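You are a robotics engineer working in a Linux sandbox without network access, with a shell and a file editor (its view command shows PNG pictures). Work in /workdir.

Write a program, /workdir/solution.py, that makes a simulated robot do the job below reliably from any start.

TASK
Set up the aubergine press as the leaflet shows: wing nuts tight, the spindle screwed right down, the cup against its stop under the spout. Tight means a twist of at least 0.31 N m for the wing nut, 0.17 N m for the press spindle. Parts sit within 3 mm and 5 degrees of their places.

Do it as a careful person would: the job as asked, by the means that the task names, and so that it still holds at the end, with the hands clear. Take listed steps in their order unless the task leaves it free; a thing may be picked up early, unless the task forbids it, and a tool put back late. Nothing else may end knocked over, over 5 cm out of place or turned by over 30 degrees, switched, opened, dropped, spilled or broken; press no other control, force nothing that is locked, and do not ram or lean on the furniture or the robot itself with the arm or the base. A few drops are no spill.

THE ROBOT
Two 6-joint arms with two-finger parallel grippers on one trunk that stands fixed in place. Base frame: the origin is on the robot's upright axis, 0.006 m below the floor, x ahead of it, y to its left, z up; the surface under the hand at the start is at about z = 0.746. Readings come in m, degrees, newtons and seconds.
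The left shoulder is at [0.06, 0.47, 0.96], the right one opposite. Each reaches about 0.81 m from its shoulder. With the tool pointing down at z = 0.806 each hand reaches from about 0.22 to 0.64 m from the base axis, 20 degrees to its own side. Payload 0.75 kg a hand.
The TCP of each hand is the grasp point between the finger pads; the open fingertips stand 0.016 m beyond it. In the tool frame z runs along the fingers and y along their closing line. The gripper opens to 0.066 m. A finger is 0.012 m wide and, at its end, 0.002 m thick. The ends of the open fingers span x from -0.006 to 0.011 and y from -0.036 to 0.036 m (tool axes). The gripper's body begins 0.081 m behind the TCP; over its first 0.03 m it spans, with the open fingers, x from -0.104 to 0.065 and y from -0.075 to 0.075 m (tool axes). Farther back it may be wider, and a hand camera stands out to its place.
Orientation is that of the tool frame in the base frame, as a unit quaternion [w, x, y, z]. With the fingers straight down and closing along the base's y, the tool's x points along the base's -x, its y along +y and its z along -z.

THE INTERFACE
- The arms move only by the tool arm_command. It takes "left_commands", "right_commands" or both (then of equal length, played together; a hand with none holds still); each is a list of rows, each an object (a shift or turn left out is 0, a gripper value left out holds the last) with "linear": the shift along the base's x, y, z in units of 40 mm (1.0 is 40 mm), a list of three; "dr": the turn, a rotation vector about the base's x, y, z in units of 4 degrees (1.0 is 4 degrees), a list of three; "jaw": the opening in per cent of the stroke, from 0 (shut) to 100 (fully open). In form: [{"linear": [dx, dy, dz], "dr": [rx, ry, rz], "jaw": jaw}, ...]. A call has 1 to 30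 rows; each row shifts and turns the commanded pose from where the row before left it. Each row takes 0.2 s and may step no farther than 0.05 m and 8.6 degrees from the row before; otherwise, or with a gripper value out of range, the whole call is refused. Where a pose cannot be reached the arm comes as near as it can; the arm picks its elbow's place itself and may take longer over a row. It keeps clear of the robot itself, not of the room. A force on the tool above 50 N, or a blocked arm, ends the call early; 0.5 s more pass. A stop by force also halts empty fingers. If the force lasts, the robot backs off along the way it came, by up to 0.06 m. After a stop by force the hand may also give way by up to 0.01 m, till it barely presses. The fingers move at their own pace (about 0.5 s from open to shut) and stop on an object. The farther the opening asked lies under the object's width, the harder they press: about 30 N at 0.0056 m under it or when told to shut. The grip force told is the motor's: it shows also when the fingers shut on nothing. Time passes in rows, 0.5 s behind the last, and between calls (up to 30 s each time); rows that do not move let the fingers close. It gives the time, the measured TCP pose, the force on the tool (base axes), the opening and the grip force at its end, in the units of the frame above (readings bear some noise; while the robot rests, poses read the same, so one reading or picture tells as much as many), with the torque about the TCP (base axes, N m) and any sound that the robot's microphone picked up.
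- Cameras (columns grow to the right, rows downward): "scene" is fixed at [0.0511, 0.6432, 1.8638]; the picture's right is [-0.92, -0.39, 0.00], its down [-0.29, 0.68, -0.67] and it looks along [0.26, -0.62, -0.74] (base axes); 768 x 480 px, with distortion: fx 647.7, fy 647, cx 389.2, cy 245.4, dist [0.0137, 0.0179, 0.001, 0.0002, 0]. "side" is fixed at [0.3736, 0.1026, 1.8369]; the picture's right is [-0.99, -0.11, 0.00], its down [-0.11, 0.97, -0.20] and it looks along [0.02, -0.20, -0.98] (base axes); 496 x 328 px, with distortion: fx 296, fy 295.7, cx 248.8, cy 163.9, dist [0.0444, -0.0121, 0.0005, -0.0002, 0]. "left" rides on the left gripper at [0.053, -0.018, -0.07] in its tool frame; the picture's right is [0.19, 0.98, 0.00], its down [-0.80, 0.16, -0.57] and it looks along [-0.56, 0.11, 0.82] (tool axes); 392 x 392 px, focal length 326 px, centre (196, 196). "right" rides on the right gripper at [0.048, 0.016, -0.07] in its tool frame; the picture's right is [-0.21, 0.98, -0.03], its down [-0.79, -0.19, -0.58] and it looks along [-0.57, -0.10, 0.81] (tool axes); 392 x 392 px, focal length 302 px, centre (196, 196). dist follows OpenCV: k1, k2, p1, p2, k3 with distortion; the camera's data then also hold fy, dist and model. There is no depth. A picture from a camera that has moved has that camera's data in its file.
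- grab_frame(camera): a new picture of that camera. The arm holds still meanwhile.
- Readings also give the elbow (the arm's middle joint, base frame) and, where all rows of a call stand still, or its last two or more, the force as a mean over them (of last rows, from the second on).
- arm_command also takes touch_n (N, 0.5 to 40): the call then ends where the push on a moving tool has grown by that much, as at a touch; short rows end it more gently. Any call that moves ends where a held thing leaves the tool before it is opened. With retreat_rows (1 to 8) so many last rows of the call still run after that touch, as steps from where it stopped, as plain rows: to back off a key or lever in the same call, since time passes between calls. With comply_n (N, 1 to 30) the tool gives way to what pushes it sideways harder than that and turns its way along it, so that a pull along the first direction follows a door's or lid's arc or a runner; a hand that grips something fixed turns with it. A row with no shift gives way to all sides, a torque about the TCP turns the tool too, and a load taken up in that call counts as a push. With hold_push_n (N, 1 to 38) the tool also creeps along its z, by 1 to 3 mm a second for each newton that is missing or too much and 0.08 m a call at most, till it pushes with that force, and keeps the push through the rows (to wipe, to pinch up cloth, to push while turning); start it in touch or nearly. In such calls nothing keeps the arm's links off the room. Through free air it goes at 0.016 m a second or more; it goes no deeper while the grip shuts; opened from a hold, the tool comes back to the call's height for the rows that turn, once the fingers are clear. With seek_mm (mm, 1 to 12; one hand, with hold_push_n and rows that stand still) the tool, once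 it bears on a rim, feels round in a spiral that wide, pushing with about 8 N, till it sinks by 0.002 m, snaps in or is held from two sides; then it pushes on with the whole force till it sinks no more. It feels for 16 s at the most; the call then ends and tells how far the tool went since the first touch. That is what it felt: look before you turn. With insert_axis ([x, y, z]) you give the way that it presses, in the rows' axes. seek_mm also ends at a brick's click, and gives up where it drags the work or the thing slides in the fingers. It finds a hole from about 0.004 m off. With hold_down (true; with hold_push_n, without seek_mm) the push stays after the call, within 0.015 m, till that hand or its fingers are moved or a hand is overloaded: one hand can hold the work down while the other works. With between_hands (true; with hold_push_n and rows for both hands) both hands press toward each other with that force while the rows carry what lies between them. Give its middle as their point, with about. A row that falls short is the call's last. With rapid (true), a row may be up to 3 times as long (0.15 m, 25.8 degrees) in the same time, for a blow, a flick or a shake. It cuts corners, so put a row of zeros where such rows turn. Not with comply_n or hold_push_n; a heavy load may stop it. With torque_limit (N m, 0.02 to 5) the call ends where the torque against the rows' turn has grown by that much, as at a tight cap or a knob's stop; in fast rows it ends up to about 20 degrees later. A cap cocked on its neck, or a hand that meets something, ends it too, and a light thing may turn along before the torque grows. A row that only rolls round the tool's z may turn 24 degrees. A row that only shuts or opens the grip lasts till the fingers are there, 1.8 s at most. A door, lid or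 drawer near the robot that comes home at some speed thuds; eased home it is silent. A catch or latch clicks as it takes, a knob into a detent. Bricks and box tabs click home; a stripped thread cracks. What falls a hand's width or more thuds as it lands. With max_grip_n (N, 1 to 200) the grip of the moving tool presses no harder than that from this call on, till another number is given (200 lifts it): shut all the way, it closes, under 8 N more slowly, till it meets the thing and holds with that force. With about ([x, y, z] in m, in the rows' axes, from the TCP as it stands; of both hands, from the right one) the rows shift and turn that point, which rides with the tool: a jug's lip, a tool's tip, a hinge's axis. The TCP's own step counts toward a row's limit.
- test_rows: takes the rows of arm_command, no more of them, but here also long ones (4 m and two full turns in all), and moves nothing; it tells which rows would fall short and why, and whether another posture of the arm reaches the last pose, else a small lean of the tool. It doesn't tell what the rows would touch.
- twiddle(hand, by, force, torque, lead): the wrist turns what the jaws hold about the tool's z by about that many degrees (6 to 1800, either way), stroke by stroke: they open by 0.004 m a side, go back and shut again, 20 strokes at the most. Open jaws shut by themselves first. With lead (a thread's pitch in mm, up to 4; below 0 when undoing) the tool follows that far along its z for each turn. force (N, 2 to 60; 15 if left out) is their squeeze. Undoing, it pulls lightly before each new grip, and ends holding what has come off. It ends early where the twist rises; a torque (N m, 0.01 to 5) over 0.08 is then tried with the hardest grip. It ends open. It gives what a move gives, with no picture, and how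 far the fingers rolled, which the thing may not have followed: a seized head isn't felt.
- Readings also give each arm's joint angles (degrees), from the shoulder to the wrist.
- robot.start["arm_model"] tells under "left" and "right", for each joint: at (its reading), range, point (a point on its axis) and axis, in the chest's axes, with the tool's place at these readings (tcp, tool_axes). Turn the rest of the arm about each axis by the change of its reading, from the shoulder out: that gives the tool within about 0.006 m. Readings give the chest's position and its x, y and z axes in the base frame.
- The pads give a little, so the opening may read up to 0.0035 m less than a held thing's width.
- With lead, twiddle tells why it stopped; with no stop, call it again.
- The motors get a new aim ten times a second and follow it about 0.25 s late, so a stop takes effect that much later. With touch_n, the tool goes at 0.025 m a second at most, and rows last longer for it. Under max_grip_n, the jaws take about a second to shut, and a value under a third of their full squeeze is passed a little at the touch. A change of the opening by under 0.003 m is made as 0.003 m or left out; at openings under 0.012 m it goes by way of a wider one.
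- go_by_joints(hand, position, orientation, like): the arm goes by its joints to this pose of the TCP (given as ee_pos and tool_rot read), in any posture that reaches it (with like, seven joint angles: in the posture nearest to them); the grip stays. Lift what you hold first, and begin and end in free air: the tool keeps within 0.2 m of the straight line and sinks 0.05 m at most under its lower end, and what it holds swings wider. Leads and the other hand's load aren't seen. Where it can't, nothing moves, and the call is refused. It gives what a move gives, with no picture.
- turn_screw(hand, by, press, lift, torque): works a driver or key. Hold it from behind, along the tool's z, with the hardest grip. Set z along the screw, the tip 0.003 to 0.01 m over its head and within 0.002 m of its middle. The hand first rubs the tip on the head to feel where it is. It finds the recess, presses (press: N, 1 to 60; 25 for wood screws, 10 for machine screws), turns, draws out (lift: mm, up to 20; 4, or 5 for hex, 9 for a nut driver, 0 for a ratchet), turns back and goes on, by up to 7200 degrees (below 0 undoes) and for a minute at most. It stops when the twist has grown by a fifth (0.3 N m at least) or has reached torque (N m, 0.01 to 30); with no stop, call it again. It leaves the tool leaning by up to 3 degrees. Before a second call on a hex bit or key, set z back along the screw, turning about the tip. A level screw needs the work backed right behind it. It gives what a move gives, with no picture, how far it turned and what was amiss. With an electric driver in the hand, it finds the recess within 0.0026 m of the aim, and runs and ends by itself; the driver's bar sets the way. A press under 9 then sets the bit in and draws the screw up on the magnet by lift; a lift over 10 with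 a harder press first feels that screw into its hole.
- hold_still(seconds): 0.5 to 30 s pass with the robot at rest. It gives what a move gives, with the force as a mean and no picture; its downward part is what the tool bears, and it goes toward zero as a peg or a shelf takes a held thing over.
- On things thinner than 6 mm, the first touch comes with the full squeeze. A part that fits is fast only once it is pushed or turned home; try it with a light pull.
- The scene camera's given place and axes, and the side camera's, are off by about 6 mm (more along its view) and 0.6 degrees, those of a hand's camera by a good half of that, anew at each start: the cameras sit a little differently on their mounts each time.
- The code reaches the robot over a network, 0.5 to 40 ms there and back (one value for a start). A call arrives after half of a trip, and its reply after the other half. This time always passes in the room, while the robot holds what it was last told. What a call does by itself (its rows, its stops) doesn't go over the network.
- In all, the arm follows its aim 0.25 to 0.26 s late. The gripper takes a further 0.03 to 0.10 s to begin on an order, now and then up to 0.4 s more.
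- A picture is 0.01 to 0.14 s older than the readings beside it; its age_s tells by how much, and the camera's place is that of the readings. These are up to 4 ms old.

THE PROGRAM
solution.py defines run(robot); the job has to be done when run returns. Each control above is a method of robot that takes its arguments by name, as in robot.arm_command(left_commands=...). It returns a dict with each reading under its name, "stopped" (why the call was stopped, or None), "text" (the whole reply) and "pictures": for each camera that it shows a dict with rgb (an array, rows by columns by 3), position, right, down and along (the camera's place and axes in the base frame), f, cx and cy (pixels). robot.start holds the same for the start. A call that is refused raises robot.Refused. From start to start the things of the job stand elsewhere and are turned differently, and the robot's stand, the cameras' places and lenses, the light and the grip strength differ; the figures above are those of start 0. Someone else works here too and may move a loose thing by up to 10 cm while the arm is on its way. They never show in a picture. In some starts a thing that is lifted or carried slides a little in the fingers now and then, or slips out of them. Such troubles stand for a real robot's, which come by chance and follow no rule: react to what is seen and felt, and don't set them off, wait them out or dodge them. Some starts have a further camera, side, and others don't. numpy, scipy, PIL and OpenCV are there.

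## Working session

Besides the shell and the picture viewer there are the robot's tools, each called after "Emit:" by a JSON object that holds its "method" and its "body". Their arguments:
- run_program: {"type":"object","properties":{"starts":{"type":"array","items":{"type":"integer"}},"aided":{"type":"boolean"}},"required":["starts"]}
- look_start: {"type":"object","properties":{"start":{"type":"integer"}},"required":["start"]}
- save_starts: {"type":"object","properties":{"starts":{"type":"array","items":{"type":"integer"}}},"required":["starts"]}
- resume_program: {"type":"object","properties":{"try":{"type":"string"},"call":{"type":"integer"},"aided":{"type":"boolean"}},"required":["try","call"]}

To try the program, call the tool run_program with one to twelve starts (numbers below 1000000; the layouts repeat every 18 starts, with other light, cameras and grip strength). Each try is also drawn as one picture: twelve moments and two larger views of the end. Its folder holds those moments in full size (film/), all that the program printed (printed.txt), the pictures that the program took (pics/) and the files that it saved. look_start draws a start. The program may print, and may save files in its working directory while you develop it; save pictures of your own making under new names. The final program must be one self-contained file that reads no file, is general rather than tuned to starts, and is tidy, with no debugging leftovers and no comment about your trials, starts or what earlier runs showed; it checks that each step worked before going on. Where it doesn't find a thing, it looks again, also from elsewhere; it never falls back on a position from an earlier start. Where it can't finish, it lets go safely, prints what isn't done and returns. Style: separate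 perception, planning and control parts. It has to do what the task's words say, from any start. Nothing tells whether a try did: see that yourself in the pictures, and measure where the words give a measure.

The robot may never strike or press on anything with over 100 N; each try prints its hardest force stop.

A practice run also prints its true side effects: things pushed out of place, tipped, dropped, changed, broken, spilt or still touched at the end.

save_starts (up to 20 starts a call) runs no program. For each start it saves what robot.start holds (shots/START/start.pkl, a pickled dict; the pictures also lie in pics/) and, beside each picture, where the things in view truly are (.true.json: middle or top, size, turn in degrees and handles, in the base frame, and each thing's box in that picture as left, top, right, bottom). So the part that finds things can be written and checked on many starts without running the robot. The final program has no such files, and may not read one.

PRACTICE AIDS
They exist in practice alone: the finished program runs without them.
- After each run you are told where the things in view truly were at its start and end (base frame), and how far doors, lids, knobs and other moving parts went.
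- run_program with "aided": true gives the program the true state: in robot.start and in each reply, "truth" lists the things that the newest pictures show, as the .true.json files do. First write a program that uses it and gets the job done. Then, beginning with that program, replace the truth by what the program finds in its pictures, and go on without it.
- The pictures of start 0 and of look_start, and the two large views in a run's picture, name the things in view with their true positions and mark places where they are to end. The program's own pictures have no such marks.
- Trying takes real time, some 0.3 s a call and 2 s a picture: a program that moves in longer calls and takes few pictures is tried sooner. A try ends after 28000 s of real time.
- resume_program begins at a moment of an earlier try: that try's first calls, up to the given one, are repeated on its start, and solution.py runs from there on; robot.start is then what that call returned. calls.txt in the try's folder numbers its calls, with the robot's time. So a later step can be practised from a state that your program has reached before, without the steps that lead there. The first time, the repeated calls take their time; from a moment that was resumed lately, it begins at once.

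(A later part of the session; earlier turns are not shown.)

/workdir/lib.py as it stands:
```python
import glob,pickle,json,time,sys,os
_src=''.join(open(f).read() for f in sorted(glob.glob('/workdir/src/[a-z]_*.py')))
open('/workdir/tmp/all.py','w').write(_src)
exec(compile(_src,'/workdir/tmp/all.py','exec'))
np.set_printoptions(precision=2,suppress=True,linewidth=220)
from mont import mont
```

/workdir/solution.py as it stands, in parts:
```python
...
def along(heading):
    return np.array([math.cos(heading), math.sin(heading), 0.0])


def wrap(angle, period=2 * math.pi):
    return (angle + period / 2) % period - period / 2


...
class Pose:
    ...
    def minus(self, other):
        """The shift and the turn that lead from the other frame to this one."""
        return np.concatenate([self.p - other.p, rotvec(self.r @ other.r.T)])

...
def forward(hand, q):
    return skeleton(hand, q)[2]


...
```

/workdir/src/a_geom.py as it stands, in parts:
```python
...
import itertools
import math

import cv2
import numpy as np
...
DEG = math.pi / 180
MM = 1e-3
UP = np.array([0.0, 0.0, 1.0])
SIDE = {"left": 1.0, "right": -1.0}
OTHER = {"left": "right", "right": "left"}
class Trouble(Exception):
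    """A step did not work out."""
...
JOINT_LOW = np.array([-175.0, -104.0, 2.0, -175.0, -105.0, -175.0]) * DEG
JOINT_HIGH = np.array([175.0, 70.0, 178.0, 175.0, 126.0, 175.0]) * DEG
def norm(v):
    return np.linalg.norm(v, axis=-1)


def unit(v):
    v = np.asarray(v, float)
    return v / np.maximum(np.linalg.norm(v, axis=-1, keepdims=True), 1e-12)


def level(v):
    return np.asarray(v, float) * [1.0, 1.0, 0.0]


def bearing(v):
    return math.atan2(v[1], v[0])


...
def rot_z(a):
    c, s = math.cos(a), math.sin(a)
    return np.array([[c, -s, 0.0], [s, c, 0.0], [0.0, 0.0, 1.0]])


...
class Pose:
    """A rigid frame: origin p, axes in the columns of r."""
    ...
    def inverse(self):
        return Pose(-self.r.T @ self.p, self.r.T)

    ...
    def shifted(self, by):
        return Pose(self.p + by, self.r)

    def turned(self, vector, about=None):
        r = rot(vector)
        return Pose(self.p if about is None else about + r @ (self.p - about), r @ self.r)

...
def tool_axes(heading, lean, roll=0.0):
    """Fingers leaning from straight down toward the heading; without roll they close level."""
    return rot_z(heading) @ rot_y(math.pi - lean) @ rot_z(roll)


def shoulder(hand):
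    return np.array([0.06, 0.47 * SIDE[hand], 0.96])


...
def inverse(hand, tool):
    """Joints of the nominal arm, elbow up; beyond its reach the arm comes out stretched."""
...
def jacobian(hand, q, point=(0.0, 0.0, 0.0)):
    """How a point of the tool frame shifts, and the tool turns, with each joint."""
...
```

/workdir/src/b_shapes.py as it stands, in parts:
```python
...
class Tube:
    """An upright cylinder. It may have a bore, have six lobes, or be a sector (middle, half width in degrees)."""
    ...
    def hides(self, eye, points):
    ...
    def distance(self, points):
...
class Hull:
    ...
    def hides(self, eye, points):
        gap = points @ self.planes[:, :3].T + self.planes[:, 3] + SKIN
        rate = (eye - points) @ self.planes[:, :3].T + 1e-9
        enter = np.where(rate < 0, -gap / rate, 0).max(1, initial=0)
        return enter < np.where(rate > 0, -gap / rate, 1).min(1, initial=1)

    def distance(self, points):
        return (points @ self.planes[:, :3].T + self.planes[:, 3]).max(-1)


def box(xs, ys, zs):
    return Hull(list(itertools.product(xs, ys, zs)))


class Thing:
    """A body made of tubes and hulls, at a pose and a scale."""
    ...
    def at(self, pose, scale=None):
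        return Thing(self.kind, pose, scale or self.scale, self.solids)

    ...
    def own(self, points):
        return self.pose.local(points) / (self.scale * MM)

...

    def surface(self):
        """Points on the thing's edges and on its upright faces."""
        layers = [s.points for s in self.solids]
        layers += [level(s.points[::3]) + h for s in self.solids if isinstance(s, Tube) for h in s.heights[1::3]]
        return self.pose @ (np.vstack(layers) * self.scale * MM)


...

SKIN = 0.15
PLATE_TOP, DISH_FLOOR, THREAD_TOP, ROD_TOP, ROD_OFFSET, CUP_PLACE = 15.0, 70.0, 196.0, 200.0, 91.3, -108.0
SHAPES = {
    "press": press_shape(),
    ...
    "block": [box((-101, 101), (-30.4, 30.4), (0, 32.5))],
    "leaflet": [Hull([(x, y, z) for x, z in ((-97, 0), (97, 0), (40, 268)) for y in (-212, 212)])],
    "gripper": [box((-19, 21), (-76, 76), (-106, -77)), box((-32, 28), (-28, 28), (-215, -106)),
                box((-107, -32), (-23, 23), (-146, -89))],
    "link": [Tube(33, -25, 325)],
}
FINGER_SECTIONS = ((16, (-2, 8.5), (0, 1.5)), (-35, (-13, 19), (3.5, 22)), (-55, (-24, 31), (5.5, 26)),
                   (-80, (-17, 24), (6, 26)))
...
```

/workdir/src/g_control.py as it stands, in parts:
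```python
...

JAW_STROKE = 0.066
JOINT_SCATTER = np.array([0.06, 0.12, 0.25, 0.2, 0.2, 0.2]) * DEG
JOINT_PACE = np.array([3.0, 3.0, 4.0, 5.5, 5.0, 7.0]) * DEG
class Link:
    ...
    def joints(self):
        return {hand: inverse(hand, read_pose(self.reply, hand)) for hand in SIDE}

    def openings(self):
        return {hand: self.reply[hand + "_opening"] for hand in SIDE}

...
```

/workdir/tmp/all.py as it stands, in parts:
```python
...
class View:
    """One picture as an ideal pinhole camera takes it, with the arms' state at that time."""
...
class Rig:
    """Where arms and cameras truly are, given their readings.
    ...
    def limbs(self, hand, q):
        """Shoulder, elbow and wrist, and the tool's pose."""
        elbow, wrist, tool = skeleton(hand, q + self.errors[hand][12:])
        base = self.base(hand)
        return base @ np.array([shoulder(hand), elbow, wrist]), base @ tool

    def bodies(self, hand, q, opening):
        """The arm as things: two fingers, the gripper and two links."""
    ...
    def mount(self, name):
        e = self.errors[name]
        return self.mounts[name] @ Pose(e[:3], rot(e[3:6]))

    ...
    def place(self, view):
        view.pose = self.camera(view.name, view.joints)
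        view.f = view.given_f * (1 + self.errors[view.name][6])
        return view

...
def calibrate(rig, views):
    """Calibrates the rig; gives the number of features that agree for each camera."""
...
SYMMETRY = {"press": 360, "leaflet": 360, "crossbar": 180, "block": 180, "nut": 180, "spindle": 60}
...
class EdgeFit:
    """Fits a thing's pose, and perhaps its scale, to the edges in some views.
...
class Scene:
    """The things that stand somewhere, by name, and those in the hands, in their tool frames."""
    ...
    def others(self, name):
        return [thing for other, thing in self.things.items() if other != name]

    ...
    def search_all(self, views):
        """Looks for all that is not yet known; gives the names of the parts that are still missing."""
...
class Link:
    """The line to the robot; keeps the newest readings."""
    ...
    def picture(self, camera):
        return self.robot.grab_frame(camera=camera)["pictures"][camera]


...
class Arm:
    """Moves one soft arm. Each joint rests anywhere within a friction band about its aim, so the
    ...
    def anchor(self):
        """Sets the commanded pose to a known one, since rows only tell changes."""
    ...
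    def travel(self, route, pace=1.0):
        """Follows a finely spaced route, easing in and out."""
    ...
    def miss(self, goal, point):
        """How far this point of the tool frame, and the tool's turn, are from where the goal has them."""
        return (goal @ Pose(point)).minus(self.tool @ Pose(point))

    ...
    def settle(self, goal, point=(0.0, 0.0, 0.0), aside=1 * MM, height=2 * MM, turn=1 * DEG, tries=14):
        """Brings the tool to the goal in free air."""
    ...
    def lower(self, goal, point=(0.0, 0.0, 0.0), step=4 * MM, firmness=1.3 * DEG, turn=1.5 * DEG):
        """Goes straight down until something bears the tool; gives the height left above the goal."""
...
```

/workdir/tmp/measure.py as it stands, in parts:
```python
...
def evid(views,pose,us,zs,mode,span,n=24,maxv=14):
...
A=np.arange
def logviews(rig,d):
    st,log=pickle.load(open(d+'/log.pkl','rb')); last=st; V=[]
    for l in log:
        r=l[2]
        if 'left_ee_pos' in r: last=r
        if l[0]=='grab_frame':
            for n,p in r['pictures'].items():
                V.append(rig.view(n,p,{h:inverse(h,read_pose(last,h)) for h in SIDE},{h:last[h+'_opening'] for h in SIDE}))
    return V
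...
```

View /workdir/tmp/a.png

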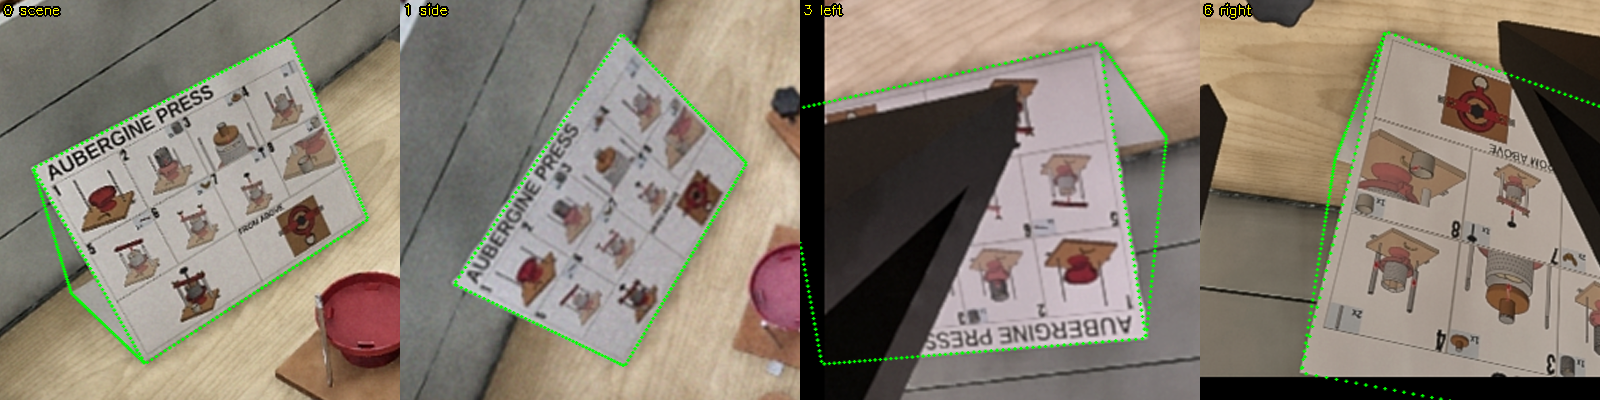

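```bash
cd /workdir && sed -i 's/(40, 268))/(50, 268))/' src/b_shapes.py && cat > tmp/m2.py <<'EOF'
from measure import *
for s in (0,1):
    rig,views,truth=pickle.load(open(f'tmp/cal{s}.pkl','rb'))
    V=views+(logviews(rig,'runs/006_start0')[::5] if s==0 else [])
    evid(V,Pose(),A(100,260,1.),A(730,870,1.),'x',(-350,350),60)
EOF
python3 tmp/m2.py
cat > src/f_plan.py <<'EOF'


# ======================================================================================
# Planning
# ======================================================================================

Grip = namedtuple("Grip", "points pad opening width leans lift")
Grip.__doc__ = """How a kind of thing is taken (mm, degrees): its points that may lie between the pads, how far behind
the fingertips, the opening before and in the grip, the tool's leans with the best first, and the straight lift."""
GRIPS = {
    "basket": Grip(((0, 47.5, 72), (0, -47.5, 72)), 9, 26, 2, (10, 20, 30, 38, 45), 30),
    "plunger": Grip(((0, 0, 37),), 8, 52, 28, (25, 35, 42, 48, 54, 12, 0), 30),
    "tube": Grip(((0, 0, 140),), 12, 42, 20, (50, 60, 40, 70, 30, 78, 20), 40),
    "crossbar": Grip(((0, 0, 17.5),), 3, 46, 26, (20, 30, 38, 45, 50, 10), 30),
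    "nut": Grip(((0, 0, 7),), 4, 36, 18, (15, 22, 28, 34, 40, 46, 5), 30),
    "spindle": Grip(((0, 0, 88),), 8, 66, 49, (15, 25, 32, 39, 46, 53, 5), 42),
    "cup": Grip(((0, 0, 30),), 10, 66, 55, (30, 38, 45, 20, 52, 10), 30),
}
PAD_MIDDLE, FINGERTIP = 3.0, 16.0

Place = namedtuple("Place", "poses entry sweep")
Place.__doc__ = """Where a thing is to go: poses that will do, the offset it comes in from, a turn to leave room for."""
Leg = namedtuple("Leg", "cost hand start grip goal")
Leg.__doc__ = """One carry: the thing's pose at each end, and the tool's pose in the thing's frame."""


def finger_probes():
    """Points on the skin of a finger whose pad is at y = 0."""
    zs, sections = (-80, -55, -35, 16), np.array([(-24, 31, 6, 26), (-24, 31, 5.5, 26), (-19, 25, 3.5, 22), (-3, 9, 0, 2)])
    points = []
    for z in (*range(-80, -24, 8), *range(-24, 17, 5)):
        x0, x1, y0, y1 = (np.interp(z, zs, values) for values in sections.T)
        points += [(x, y, z) for x in np.linspace(x0, x1, 2 + int((x1 - x0) / 9)) for y in (y0, y1)]
        points += [(x, (y0 + y1) / 2, z) for x in (x0, x1)]
    return np.array(points) * MM


FINGER_PROBES = finger_probes()
BODY_BALLS = np.array([(1, y, -92, 24) for y in range(-60, 61, 15)] + [(-2, 0, z, 36) for z in (-125, -150, -175)]
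                      + [(-84, 0, -118, 36), (-52, 0, -122, 28)]) * MM


def strain(q, give=0.0):
    """How near a posture is to full stretch, a straight wrist or a joint's end; infinite if too near."""
    slack = np.array([(q[2] - 30 * DEG) / 25, (165 * DEG - q[2]) / 15, (q[4] - 15 * DEG) / 20,
                      *(np.minimum(q - JOINT_LOW, JOINT_HIGH - q) - 8 * DEG) / 15]) / DEG
    return math.inf if slack.min() < -give else float(((1 - np.minimum(slack, 1)) ** 2).sum())


def spun(pose, step_deg):
    """The pose turned about its own axis in steps all the way round."""
    return [pose @ Pose(r=rot_z(a * DEG)) for a in range(0, 360, step_deg)]


def approach(grasp):
    """The tool's poses on the way to a grasp: where it takes a last look, above the grasp, and the grasp."""
    above = grasp.shifted(0.028 * UP)
    return [above.shifted(-0.04 * grasp.r[:, 2]), above, grasp]


def grip_poses(thing, lean):
    grip, axes = GRIPS[thing.kind], tool_axes(0.0, lean)
    return [Pose((np.multiply(point, thing.scale) - axes @ [PAD_MIDDLE, 0, FINGERTIP - grip.pad]) * MM, axes)
            for point in grip.points]


def cheapest(options, extra_cost):
    """The option (cost, ...) that is cheapest once a dear extra cost is added, or None."""
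    best = None
    for option in sorted((o for o in options if o[0] < math.inf), key=lambda o: o[0]):
        if best and option[0] >= best[0]:
            break
        cost = option[0] + extra_cost(*option[1:])
        if cost < (best[0] if best else math.inf):
            best = (cost, *option[1:])
    return best


def crowding(clearance, least, ample):
    return math.inf if clearance < least else 2 * max(0.0, (ample - clearance) / (ample - least)) ** 2


class Planner:
    """Chooses grips, viewpoints and free routes. It moves nothing."""

    def __init__(self, rig, scene):
        self.rig, self.scene = rig, scene
        self.arms = {}

    def note_arms(self, joints, openings):
        self.arms = {hand: (joints[hand], openings[hand]) for hand in SIDE}

    def obstacles(self, hand=None, without=None):
        """The things about, and with a hand named, the other arm as it stands."""
        things = self.scene.others(without) + [Thing("trunk", Pose())]
        if hand:
            things += self.rig.bodies(OTHER[hand], *self.arms[OTHER[hand]])
        return things

    def balls(self, hand, qs, opening, load):
        """Middles (posture x ball x 3) and radii of balls that cover the arm and its load."""
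        finger, camera = FINGER_PROBES + [0, opening / 2, 0], self.rig.mount(hand) @ [0, 0, -13 * MM]
        points = np.vstack([finger, finger * [1, -1, 1]] + ([load.surface()] if load else []))
        balls = np.vstack([np.pad(points, ((0, 0), (0, 1))), BODY_BALLS, [*camera, 14 * MM],
                           [32 * MM, camera[1], -84 * MM, 10 * MM]])
        middles = []
        for q in qs:
            hinges, tool = self.rig.limbs(hand, q)
            middles.append(np.vstack([tool @ balls[:, :3], np.linspace(hinges[1], hinges[2], 8)]))
        return np.array(middles), np.concatenate([balls[:, 3], np.full(8, 40 * MM)])

    def clearance(self, hand, qs, opening, obstacles, load=None, fingers=True):
        """For each posture the least distance to the obstacles and the table, up to 5 cm."""
        middles, radii = self.balls(hand, qs, opening, load)
        radii = np.broadcast_to(radii, middles.shape[:2])
        gaps = np.minimum(middles[..., 2] - radii - self.rig.table, 0.05)
        if not fingers:
            gaps[radii == 0] = 0.05
        for thing in obstacles:
            near = thing.bounds_distance(middles) - radii < gaps.min(1, keepdims=True)
            if near.any():
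                gaps[near] = np.minimum(gaps[near], thing.distance(middles[near]) - radii[near])
        return gaps.min(1)

    def blend(self, hand, a, b):
        """Postures from a to b; a load tilts no more than it must. None if the arm can't follow them."""
        shares = np.linspace(0, 1, 3 + int(np.abs((b - a) * [1, 1, 0.7, 0.4, 0.4, 0.4]).max() / (1.2 * DEG)))
        qs = a + np.outer(shares, b - a)
        if hand in self.scene.held:
            ups = [self.rig.tool(hand, q).r[2] for q in (a, b)]
            for i, share in enumerate(shares):
                hinges, tool = self.rig.limbs(hand, qs[i])
                righting = np.cross(tool.r @ unit(ups[0] + share * (ups[1] - ups[0])), UP)
                qs[i] = self.rig.joints(hand, tool.turned(righting, hinges[2]))
            if np.abs(np.diff(qs, axis=0)).max() > 15 * DEG or max(strain(q, 0.25) for q in qs) == math.inf:
                return None
        return qs

    def retreats(self, hand, q):
        """The posture itself, and some with the tool higher and nearer to the shoulder."""
        tool = self.rig.tool(hand, q)
        inward = unit(level(shoulder(hand) - tool.p))
        qs = [self.rig.joints(hand, tool.shifted(up * UP + back * inward))
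              for up in (0.0, 0.04, 0.1, 0.18, 0.28) for back in (0.0, 0.05, 0.12, 0.22) if up or back]
        return [q] + [v for v in qs if strain(v) < math.inf]

    def route(self, hand, goal):
        """Finely spaced postures that lead the arm, with what it holds, to the goal posture."""
        (start, opening), load = self.arms[hand], self.scene.held.get(hand)
        obstacles, known = self.obstacles(hand), {}
        ends = np.array([self.rig.tool(hand, q).p for q in (start, goal)])
        end_gaps = self.clearance(hand, [start, goal], opening, obstacles, load)

        def stretch(a, b, margin):
            key = a.tobytes() + b.tobytes()
            if key not in known:
                qs, least = self.blend(hand, a, b), -1.0
                if qs is not None:
                    places = np.array([self.rig.tool(hand, q).p for q in qs])
                    gaps = self.clearance(hand, qs, opening, obstacles, load)
                    excused = (end_gaps - 2 * MM + 0.12 * norm(places[:, None] - ends)).min(1)
                    least = gaps[gaps < excused].min(initial=1.0)
                known[key] = qs, least
            return known[key][0] if known[key][1] > margin else None

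        ways = [[start, a, b, goal] for a in self.retreats(hand, start) for b in self.retreats(hand, goal)]
        ways.sort(key=lambda way: np.abs(np.diff(way, axis=0)[:, :3]).max(1).sum())
        for margin in (0.035, 0.02, 0.008):
            for way in ways:
                if all(stretch(way[i], way[i + 1], margin) is not None for i in (0, 2, 1)):
                    return np.vstack([stretch(a, b, margin) for a, b in zip(way, way[1:])])
        raise Trouble(f"the {hand} arm has no free route")

    def lookout(self, hand, points, distance, eyes=(), screens=()):
        """A posture from which the hand's camera sees the points well, and not as the eyes before did."""
        middle, obstacles, options = points.mean(0), self.obstacles(hand) + list(screens), []
        for turn, lean, far in itertools.product(range(-90, 91, 15), range(-25, 56, 16), (1, 1.3, 1.7, 2.2)):
            axes = tool_axes(bearing(middle - shoulder(hand)) + turn * DEG, lean * DEG)
            camera = Pose(r=axes) @ self.rig.mount(hand)
            ray = camera.r @ unit([0, -0.17, 1])
            q = self.rig.joints(hand, Pose(middle - far * distance * ray - camera.p, axes))
            alike = sum(4 * max(0.0, 1 - norm(np.cross(ray, unit(middle - eye))) / 0.75) for eye in eyes)
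            cost = strain(q) + 1.5 * far + alike + 0.3 * np.abs(q - self.arms[hand][0]).max()
            options.append((cost, q, middle - far * distance * ray))

        def hindrance(q, eye):
            cost = crowding(self.clearance(hand, [q], JAW_STROKE, obstacles)[0], 0.028, 0.045)
            if cost < math.inf:
                lifted = points + 3 * MM * unit(eye - points)
                cost += 6 * np.any([thing.hides(eye, lifted) for thing in obstacles], axis=0).mean()
            return cost

        best = cheapest(options, hindrance)
        if best is None:
            raise Trouble(f"the {hand} camera can't be brought into view")
        return best[1]

    def best_end(self, hand, name, grip, place, supports):
        """The cheapest (cost, pose) among the poses at one end of a carry with this grip, or None."""
        thing, options = self.scene.things[name], []
        opening, load = GRIPS[thing.kind].opening * MM, thing.at(grip.inverse())
        for pose in place.poses:
            tool = pose @ grip
            tools = [tool.shifted(t * place.entry) for t in (1, 0.6, 0.3)] + approach(tool)
            tools += [tool.turned(t * place.sweep * UP, pose.p) for t in (0.5, 1) if place.sweep]
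            if strain(self.rig.joints(hand, tool)) < math.inf:
                qs = np.array([self.rig.joints(hand, t) for t in tools])
                options.append((max(map(strain, qs)) + 0.1 * np.ptp(qs, axis=0).max() ** 4 + 0.05 * qs[0, 5] ** 2, pose, qs))
        obstacles = self.obstacles(without=name)
        apart = [o for o in obstacles if o.kind not in supports]

        def hindrance(pose, qs):
            gaps = self.clearance(hand, qs, opening, apart, fingers=False)
            return crowding(gaps.min(), 3 * MM, 15 * MM)

        return cheapest(options, hindrance)

    def legs(self, name, start, place):
        """For each hand that can, the best way to carry the thing from the start pose to the place."""
        thing, legs = self.scene.things[name], []
        spec = GRIPS[thing.kind]
        source = Place(spun(start, SYMMETRY.get(thing.kind, 10)), spec.lift * MM * UP, 0.0)
        for hand in SIDE:
            for rank, lean in enumerate(spec.leans):
                for grip in grip_poses(thing, lean * DEG):
                    take = self.best_end(hand, name, grip, source, ())
                    put = take and self.best_end(hand, name, grip, place, ("crossbar",) * (thing.kind == "nut"))
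                    if put:
                        legs.append(Leg(take[0] + 1.5 * put[0] + 0.08 * rank, hand, take[1], grip, put[1]))
        return sorted(legs, key=lambda leg: leg.cost)
EOF
python3 - <<'EOF'
s=open('/workdir/src/b_shapes.py').read()
s=s.replace('''    def surface(self):''','''    def bounds_distance(self, points):
        """A quick figure that the distance is not under."""
        corners, p = np.vstack([s.points for s in self.solids]), self.own(points)
        return (np.maximum(corners.min(0) - p, p - corners.max(0)).max(-1) - 2) * self.scale * MM

    def surface(self):''')
s=s.replace('''    "link": [Tube(33, -25, 325)],
''','''    "link": [Tube(33, -25, 325)],
    "trunk": [box((-300, 170), (-620, 620), (0, 835))] + [Tube(85, 835, 1000, at=(60, s * 470)) for s in (-1, 1)],
''')
s=s.replace("SKIN = 0.15\n","SKIN = 0.15\nJAW_STROKE = 0.066\n")
open('/workdir/src/b_shapes.py','w').write(s)
s=open('/workdir/src/g_control.py').read().replace("JAW_STROKE = 0.066\n","")
open('/workdir/src/g_control.py','w').write(s)
s=open('/workdir/src/a_geom.py').read().replace("import math\n","import math\nfrom collections import namedtuple\n")
open('/workdir/src/a_geom.py','w').write(s)
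EOF
cat > tmp/plan.py <<'EOF'
from measure import *
def load(s):
    tz,T=pickle.load(open('tmp/layouts.pkl','rb'))[s]
    st=pickle.load(open(f'shots/{s}/start.pkl','rb')); rig=Rig(st); rig.table=tz; sc=Scene(rig)
    for k,p,r,c in T:
        n=k if k not in('tube','nut') else ('second ' if 'first '+k in sc.things else 'first ')+k
        sc.things[n]=Thing(k,Pose(p,r),c)
    return rig,sc,Planner(rig,sc)
if __name__=='__main__':
  for s in range(18):
    rig,sc,pl=load(s); pr=sc.things['press']; out=[]; t=time.time()
    def P(x,y,z,e,step=10,yaw=0,sweep=0): return Place(spun(Pose(pr.point(x,y,z),pr.pose.r@rot_z(yaw*DEG)),step),pr.pose.r@np.array(e)*MM,sweep*DEG)
    for n,p in (('basket',P(0,0,70,(0,0,28))),('plunger',P(0,0,120,(0,0,42))),('first tube',P(0,91,15,(0,0,195*pr.scale))),('second tube',P(0,-91,15,(0,0,195*pr.scale))),('crossbar',P(0,0,173,(0,0,38),180,90)),
        ('first nut',P(0,-91,192,(0,0,20),sweep=-60)),('second nut',P(0,91,192,(0,0,20),sweep=-60)),('spindle',P(0,0,180,(0,0,22),sweep=-60)),('cup',P(-108,0,15,(-22,0,20)))):
        L=pl.legs(n,sc.things[n].pose,p)
        out.append('%s %s'%(n[-4:],'%s%2d %.1f'%(L[0].hand[0],round(np.arccos(-L[0].grip.r[2,2])/DEG),L[0].cost) if L else '-------'))
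        sc.things[n]=sc.things[n].at(p.poses[0])
    print('%2d'%s,' | '.join(out),'%.1fs'%(time.time()-t))
EOF
python3 tmp/plan.py
```

```text
x 6 (181.0,790.0):0.58 (182.0,794.0):0.58 (178.0,775.0):0.51 (177.0,769.0):0.51 (176.0,765.0):0.51 (175.0,761.0):0.50 (177.0,833.0):0.45
x 5 (181.0,777.0):0.54 (180.0,772.0):0.53 (179.0,767.0):0.52 (178.0,762.0):0.51 (180.0,837.0):0.45 (179.0,832.0):0.45 (192.0,816.0):0.37
 0 sket r38 0.4 | nger r42 2.0 | tube r40 0.9 | tube r50 0.3 | sbar r20 0.4 |  nut ------- |  nut ------- | ndle r25 0.5 | cup ------- 0.9s
 1 sket l30 0.3 | nger l35 0.9 | tube ------- | tube r50 0.3 | sbar ------- |  nut ------- |  nut l22 0.9 | ndle r53 3.2 | cup l30 0.9 1.0s
 2 sket l38 0.5 | nger l42 1.1 | tube ------- | tube r50 0.3 | sbar ------- |  nut ------- |  nut l28 1.3 | ndle ------- | cup l30 0.8 0.8s
 3 sket r38 0.7 | nger l54 3.6 | tube r78 4.4 | tube r50 0.3 | sbar r38 0.6 |  nut ------- |  nut l46 2.8 | ndle r39 1.3 | cup l38 1.6 0.7s
 4 sket r45 1.0 | nger ------- | tube r78 4.6 | tube r50 0.2 | sbar r45 0.7 |  nut ------- |  nut ------- | ndle r39 1.3 | cup l45 3.4 0.7s
 5 sket l45 0.6 | nger l42 1.7 | tube ------- | tube r50 0.2 | sbar r45 1.1 |  nut ------- |  nut l34 1.4 | ndle r46 1.9 | cup l38 1.1 0.8s
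 6 sket l38 0.5 | nger l42 1.6 | tube ------- | tube r50 0.2 | sbar r50 2.4 |  nut ------- |  nut l28 1.2 | ndle r46 2.3 | cup l30 0.6 0.9s
 7 sket ------- | nger l54 5.6 | tube r50 3.3 | tube r50 0.2 | sbar r30 0.5 |  nut ------- |  nut ------- | ndle r32 1.0 | cup l38 1.9 0.8s
 8 sket l45 1.4 | nger l48 3.0 | tube r50 3.3 | tube r50 0.2 | sbar r38 0.8 |  nut ------- |  nut l40 2.0 | ndle r32 1.3 | cup l38 1.5 0.7s
 9 sket ------- | nger ------- | tube r70 2.3 | tube r50 0.2 | sbar r30 0.4 |  nut ------- |  nut ------- | ndle r32 0.8 | cup l45 3.3 0.8s
10 sket l45 0.7 | nger l42 1.8 | tube ------- | tube r50 0.2 | sbar ------- |  nut ------- |  nut l34 2.4 | ndle r53 3.2 | cup l38 1.9 0.7s
11 sket r45 1.6 | nger l48 3.7 | tube ------- | tube r50 0.2 | sbar r50 1.2 |  nut ------- |  nut l40 2.0 | ndle r46 1.9 | cup l38 1.3 0.8s
12 sket l45 1.7 | nger l48 4.6 | tube ------- | tube r50 0.2 | sbar r45 0.8 |  nut ------- |  nut l40 4.6 | ndle r39 1.5 | cup l38 1.4 0.9s
13 sket l45 0.6 | nger l42 1.7 | tube ------- | tube r50 0.2 | sbar r50 0.8 |  nut ------- |  nut l34 1.4 | ndle r46 1.9 | cup l30 0.7 0.8s
14 sket l45 0.8 | nger l42 1.9 | tube ------- | tube r50 0.2 | sbar r45 1.2 |  nut ------- |  nut l34 1.4 | ndle r46 2.0 | cup l30 1.1 0.9s
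15 sket r30 0.2 | nger l54 5.8 | tube ------- | tube r50 0.2 | sbar r38 1.5 |  nut ------- |  nut l46 3.9 | ndle r39 1.3 | cup l38 1.5 0.9s
16 sket r30 0.3 | nger l54 3.3 | tube r78 4.1 | tube r50 0.2 | sbar r38 1.0 |  nut ------- |  nut l40 2.2 | ndle r39 1.4 | cup l38 1.3 0.9s
17 sket l38 0.7 | nger l42 1.6 | tube ------- | tube r50 0.2 | sbar r50 3.4 |  nut ------- |  nut l34 1.4 | ndle r46 2.3 | cup l30 0.8 0.8s
```

```bash
cd /workdir && sed -i 's/box((-300, 170), (-620, 620), (0, 835))/box((-300, 183), (-620, 620), (0, 838))/' src/b_shapes.py && mkdir -p dev && cat > src/h_job.py <<'EOF'


# ======================================================================================
# Skills: looking, taking, setting down, screwing
# ======================================================================================

# Viewpoints high above the table: bearing from the shoulder toward the middle, reach, height, turn, lean, roll.
SURVEY = ((0, 0.28, 1.09, 0, -25, 0), (5, 0.42, 1.12, 25, -10, 15), (8, 0.54, 1.10, 60, 15, 0),
          (20, 0.40, 1.06, -15, 5, -20), (25, 0.29, 1.14, 10, -15, 0), (30, 0.44, 1.06, -35, -15, 0),
          (35, 0.56, 1.10, 20, 40, 20), (42, 0.42, 1.12, 0, 0, -15), (45, 0.58, 1.06, -45, 25, 0),
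          (55, 0.45, 1.06, 15, -15, 10), (58, 0.50, 1.10, -70, 5, -10), (50, 0.58, 1.08, -10, 45, 0))


class Skills:
    def __init__(self, robot):
        self.link = Link(robot)
        self.rig = Rig(robot.start)
        self.scene = Scene(self.rig)
        self.planner = Planner(self.rig, self.scene)
        self.arms = {hand: Arm(self.link, self.rig, hand) for hand in SIDE}
        self.fixed_cameras = [name for name in robot.start["pictures"] if name not in SIDE]

    @property
    def plan(self):
        self.planner.note_arms(self.link.joints(), self.link.openings())
        return self.planner

    def view(self, camera):
        return self.rig.view(camera, self.link.picture(camera), self.link.joints(), self.link.openings())

    def move(self, hand, q):
        self.arms[hand].travel(self.plan.route(hand, q), 0.7 if hand in self.scene.held else 1.0)

    def rest_posture(self, hand):
        return inverse(hand, Pose(shoulder(hand) + [0.24, 0.1 * SIDE[hand], 0.13], tool_axes(20 * DEG * SIDE[hand], 0)))

    def park(self, hand):
        if np.abs(self.arms[hand].q - self.rest_posture(hand)).max() > 5 * DEG:
            self.move(hand, self.rest_posture(hand))

    def survey(self, offset=0.0):
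        """Pictures of the whole table from both hands and the fixed cameras."""
        views = [self.view(camera) for camera in self.fixed_cameras]
        for hand, arm in self.arms.items():
            inward = -SIDE[hand] * DEG
            for way, reach, height, turn, lean, roll in SURVEY:
                place = level(shoulder(hand)) + reach * along(way * inward + offset) + height * UP
                axes = tool_axes((way + turn) * inward, lean * DEG, roll * inward)
                arm.travel([arm.q, inverse(hand, Pose(place, axes))])
                views.append(self.view(hand))
            arm.travel([arm.q, self.rest_posture(hand)])
        return views

    def get_ready(self):
        """Calibrates the arms and finds the press and its parts."""
        for hand, arm in self.arms.items():
            arm.travel([arm.q, self.rest_posture(hand)])
            arm.anchor()
        views, missing = [], ["table"]
        for offset in (0, 8 * DEG, -8 * DEG):
            views += self.survey(offset)
            calibrate(self.rig, views)
            self.scene.things.clear()
            missing = self.scene.search_all(views)
            if not missing:
                return
        raise Trouble("not found: " + ", ".join(missing))

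    def look(self, hand, points, distance, count=2, screens=()):
        """Pictures of these points by one hand's camera, from different sides."""
        views = []
        for _ in range(count):
            self.move(hand, self.plan.lookout(hand, points, distance, [v.pose.p for v in views], screens))
            views.append(self.view(hand))
        return views
EOF
cat > dev/wrap.py <<'EOF'


# ---- development wrapper ----
import pickle,time,base64,zlib,traceback
np.set_printoptions(precision=2,suppress=True,linewidth=220)
DEV=dict(calls=[],fits=[],views={},n=0,job=None,t0=time.time())
def _pt(t): return (t.kind,t.pose.p.copy(),t.pose.r.copy(),t.scale)
def _tp(t): return Thing(t[0],Pose(t[1],t[2]),t[3])
def _snap(j):
    return dict(mounts={k:(m.p,m.r) for k,m in j.rig.mounts.items()},errors={k:e.copy() for k,e in j.rig.errors.items()},table=j.rig.table,
        things={k:_pt(t) for k,t in j.scene.things.items()},held={k:_pt(t) for k,t in j.scene.held.items()},
        arms={h:{k:(v.copy() if hasattr(v,'copy') else v) for k,v in vars(a).items() if k not in('link','rig')} for h,a in j.arms.items()},fixed=list(j.fixed_cameras))
def _restore(j,s):
    j.rig.mounts={k:Pose(*m) for k,m in s['mounts'].items()}; j.rig.errors=s['errors']; j.rig.table=s['table']
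    j.scene.things.update({k:_tp(t) for k,t in s['things'].items()}); j.scene.held.update({k:_tp(t) for k,t in s['held'].items()})
    for h,a in j.arms.items(): vars(a).update(s['arms'][h])
    j.fixed_cameras=s['fixed']
def say(*a): print('[%d]'%DEV['n'],*a,flush=True)
class _Robot:
    def __init__(s,r,start=None): s.r=r; s.start=start or r.start; s.Refused=r.Refused
    def __getattr__(s,name):
        def f(**k):
            if DEV['calls'] and DEV['job']:
                a=DEV['calls'][-1]['state']['arms']; st=DEV['calls'][-1]['state']=_snap(DEV['job'])
                for h in a: st['arms'][h]={**a[h],'bias':st['arms'][h]['bias']}
            DEV['n']+=1
            where='>'.join(f.name for f in traceback.extract_stack()[4:-1] if f.name not in('call','send','<listcomp>'))
            try: r=getattr(s.r,name)(**k)
            except s.Refused as e: say('REFUSED',name,e); raise
            if r.get('stopped'): say('STOPPED',r['stopped'],where)
            if r.get('truth'): DEV['truth']={**DEV.get('truth',{}),'now':r['truth']}
            for l in r['text'].splitlines():
                if 'sound' in l or 'heard' in l: say('SOUND',l,where)
            small={**r,'pictures':{n:{a:b for a,b in p.items() if a!='rgb'} for n,p in (r.get('pictures') or {}).items()}}
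            DEV['calls'].append(dict(n=DEV['n'],name=name,args=k,reply=small,where=where,state=_snap(DEV['job'])))
            return r
        return f
_vi=View.__init__
def _view_init(s,*a):
    _vi(s,*a); s.n=DEV['n']; DEV['views'][s.n]=(s.name,s.joints,s.openings)
View.__init__=_view_init
_fi=EdgeFit.__init__
def _fit_init(s,rig,guess,views,spread,others=(),hand=None):
    _fi(s,rig,guess,views,spread,others,hand)
    DEV['fits'].append(dict(n=DEV['n'],guess=_pt(guess),thing=_pt(s.thing),views=[v.n for v in views],spread=spread,others=[_pt(o) for o in others],hand=hand,quality=s.quality,count=s.count))
    if len(views)<9: say('  fit#%d'%(len(DEV['fits'])-1),guess.kind,hand or '',[v.n for v in views],'q%.2f n%d'%(s.quality,s.count),'d',s.change[:3]/MM,s.change[3:6]/DEG)
EdgeFit.__init__=_fit_init
def run(robot):
    R=pickle.loads(zlib.decompress(base64.b64decode(RESUME))) if RESUME else None
    j=DEV['job']=(globals().get('Job') or Skills)(_Robot(robot,R and {**R['reply'],**{k:v for k,v in robot.start.items()},'pictures':{}}))
    if R: _restore(j,R['state']); DEV['n']=R['n']
    try: experiment(j)
    finally:
        say('real time %.0f s, cpu %.0f s'%(time.time()-DEV['t0'],time.process_time()))
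        pickle.dump({k:DEV[k] for k in('calls','fits','views')},open('log.pkl','wb'))
EOF
cat > build.py <<'EOF'
#!/usr/bin/env python3
"""build.py final | build.py EXP [RUN CALL]"""
import sys,glob,pickle,zlib,base64,re
src=''.join(open(f).read() for f in sorted(glob.glob('/workdir/src/[a-z]_*.py')))
if sys.argv[1]=='final':
    src=re.sub(r'(?m)^ *say\(.*\n','',src)
else:
    R=None
    if len(sys.argv)>2:
        C=pickle.load(open(f'/workdir/runs/{sys.argv[2]}/log.pkl','rb'))['calls']; n=int(sys.argv[3]); C=[c for c in C if c['n']<=n]
        print(C[-1]['n'],C[-1]['name'],C[-1]['where'])
        rep=[c['reply'] for c in C if 'left_ee_pos' in c['reply']][-1]
        R=base64.b64encode(zlib.compress(pickle.dumps(dict(n=n,state=C[-1]['state'],reply=rep)))).decode()
    src+=open('/workdir/dev/wrap.py').read()+f'RESUME={R!r}\n'+open(f'/workdir/exp/{sys.argv[1]}.py').read()
compile(src,'solution.py','exec'); open('/workdir/solution.py','w').write(src)
EOF
cat > exp/tour.py <<'EOF'
def experiment(j):
    j.get_ready()
    for n,t in j.scene.things.items(): say(n,t.pose.p/MM,'%.1f %.3f'%(t.pose.yaw/DEG,t.scale))
    for n,e in j.rig.errors.items(): say(n,e[:3]/MM,e[7:10]/MM,e[10:]/DEG)
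    T=j.scene.things; pr=T['press']
    ball=lambda p,r:p+r*np.array([[1,0,0],[-1,0,0],[0,1,0],[0,-1,0],[0,0,1.]])
    for h,L in (('left',[('basket',.2,3),('plunger',.16,3),('cup',.15,3),('first nut',.13,4),('second nut',.13,2),((0,91,195),.13,2),((-108,0,22),.17,2),((0,0,80),.2,2)]),
                ('right',[('crossbar',.16,3),('spindle',.16,4),('first tube',.2,2),((0,-91,195),.12,3),((-108,0,22),.17,2),((0,0,80),.2,3)])):
        for n,d,c in L:
            try: V=j.look(h,T[n].surface()[::5] if n in T else ball(pr.point(*n),0.008),d,c); say(n,[v.n for v in V])
            except Trouble as e: say(n,e)
        a=j.arms[h]
        for y,lean,z in ((91*SIDE[h],50,260),(91*SIDE[h]+60*SIDE[h],45,250),(180*SIDE[h],30,280)):
            p=pr.point(-30,y,z); g=Pose(p,tool_axes(bearing(p-shoulder(h)),lean*DEG)); q=j.rig.joints(h,g); say('goal',q/DEG)
            if strain(q)==math.inf: continue
            j.move(h,q); m=a.miss(g,(0,0,0)); say('arrived',m[:3]/MM,m[3:]/DEG)
            a.settle(g,aside=0.5*MM); m=a.miss(g,(0,0,0)); say('settled',m[:3]/MM,m[3:]/DEG,a.bias/DEG)
            g=g.shifted(-0.02*UP); say('left',a.lower(g)/MM,j.link.reply[h+'_force'])
        j.park(h)
_n=Arm.nudge
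def _nudge(s,goal,point,tol,push=0.0):
    q=s.q; r=_n(s,goal,point,tol,push); m=s.miss(goal,point); say('   nudge step',(s.q-q-r)/DEG,'got',(s.q-q)/DEG,'miss',m[:3]/MM,'%.1f push %.1f'%(norm(m[3:])/DEG,push/DEG)); return r
Arm.nudge=_nudge
EOF
python3 build.py tour && cat > tmp/t.py <<'EOF'
from measure import *
h='left'; prev=Skills.rest_posture(None,h); print(prev/DEG)
for way, reach, height, turn, lean, roll in SURVEY:
    inward=-DEG; q=inverse(h,Pose(level(shoulder(h)) + reach * along(way * inward) + height * UP,tool_axes((way + turn) * inward, lean * DEG, roll * inward)))
    print(q/DEG,forward(h,q).p,'%.3f'%min(forward(h,x).p[2] for x in np.linspace(prev,q,20))); prev=q
print(min(forward(h,x).p[2] for x in np.linspace(prev,Skills.rest_posture(None,h),20)))
for h in SIDE:
    q=np.array([.3,.2,1,.4,.8,.5]); pt=[.01,.02,.03]
    print(abs(jacobian(h,q,pt)-np.array([(forward(h,q+1e-6*e)@Pose(pt)).minus(forward(h,q)@Pose(pt))/1e-6 for e in np.eye(6)]).T).max())
EOF
python3 tmp/t.py
```

```text
[-22.62 -18.5  103.47   0.    95.02  -2.62]
[ -0.     1.    86.71  -0.   117.29  -0.  ] [0.34 0.47 1.09] 1.090
[  6.86  22.46  47.65  -4.48 119.02 -10.  ] [0.48 0.43 1.12] 1.090
[  3.02  45.98  11.2   15.07 115.57 -57.58] [0.59 0.4  1.1 ] 1.096
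[20.67  4.59 84.53 -1.35 86.06 -4.29] [0.44 0.33 1.06] 1.060
[ 26.51  -1.88  78.18  -2.49 118.52  -9.4 ] [0.32 0.35 1.14] 1.060
[ 26.48  26.64  53.5    8.41 112.5   33.85] [0.44 0.25 1.06] 1.060
[ 29.29  16.54  69.21  19.06  58.61 -10.44] [0.52 0.15 1.1 ] 1.057
[ 42.    14.35  59.45   0.   106.2  -15.  ] [0.37 0.19 1.12] 1.097
[ 51.54  39.49  33.61 -19.33  90.68  48.53] [0.47 0.06 1.06] 1.060
[ 56.53  31.66  45.11  -3.91 117.78  -4.85] [0.32 0.1  1.06] 1.052
[ 59.9   36.02  28.05  -5.21 114.28  59.68] [0.32 0.05 1.1 ] 1.060
[ 53.18  16.41  75.47 -13.26  44.66  18.92] [0.43 0.03 1.08] 1.080
1.08
2.8435673404825224e-07
2.86054776699185e-07
```

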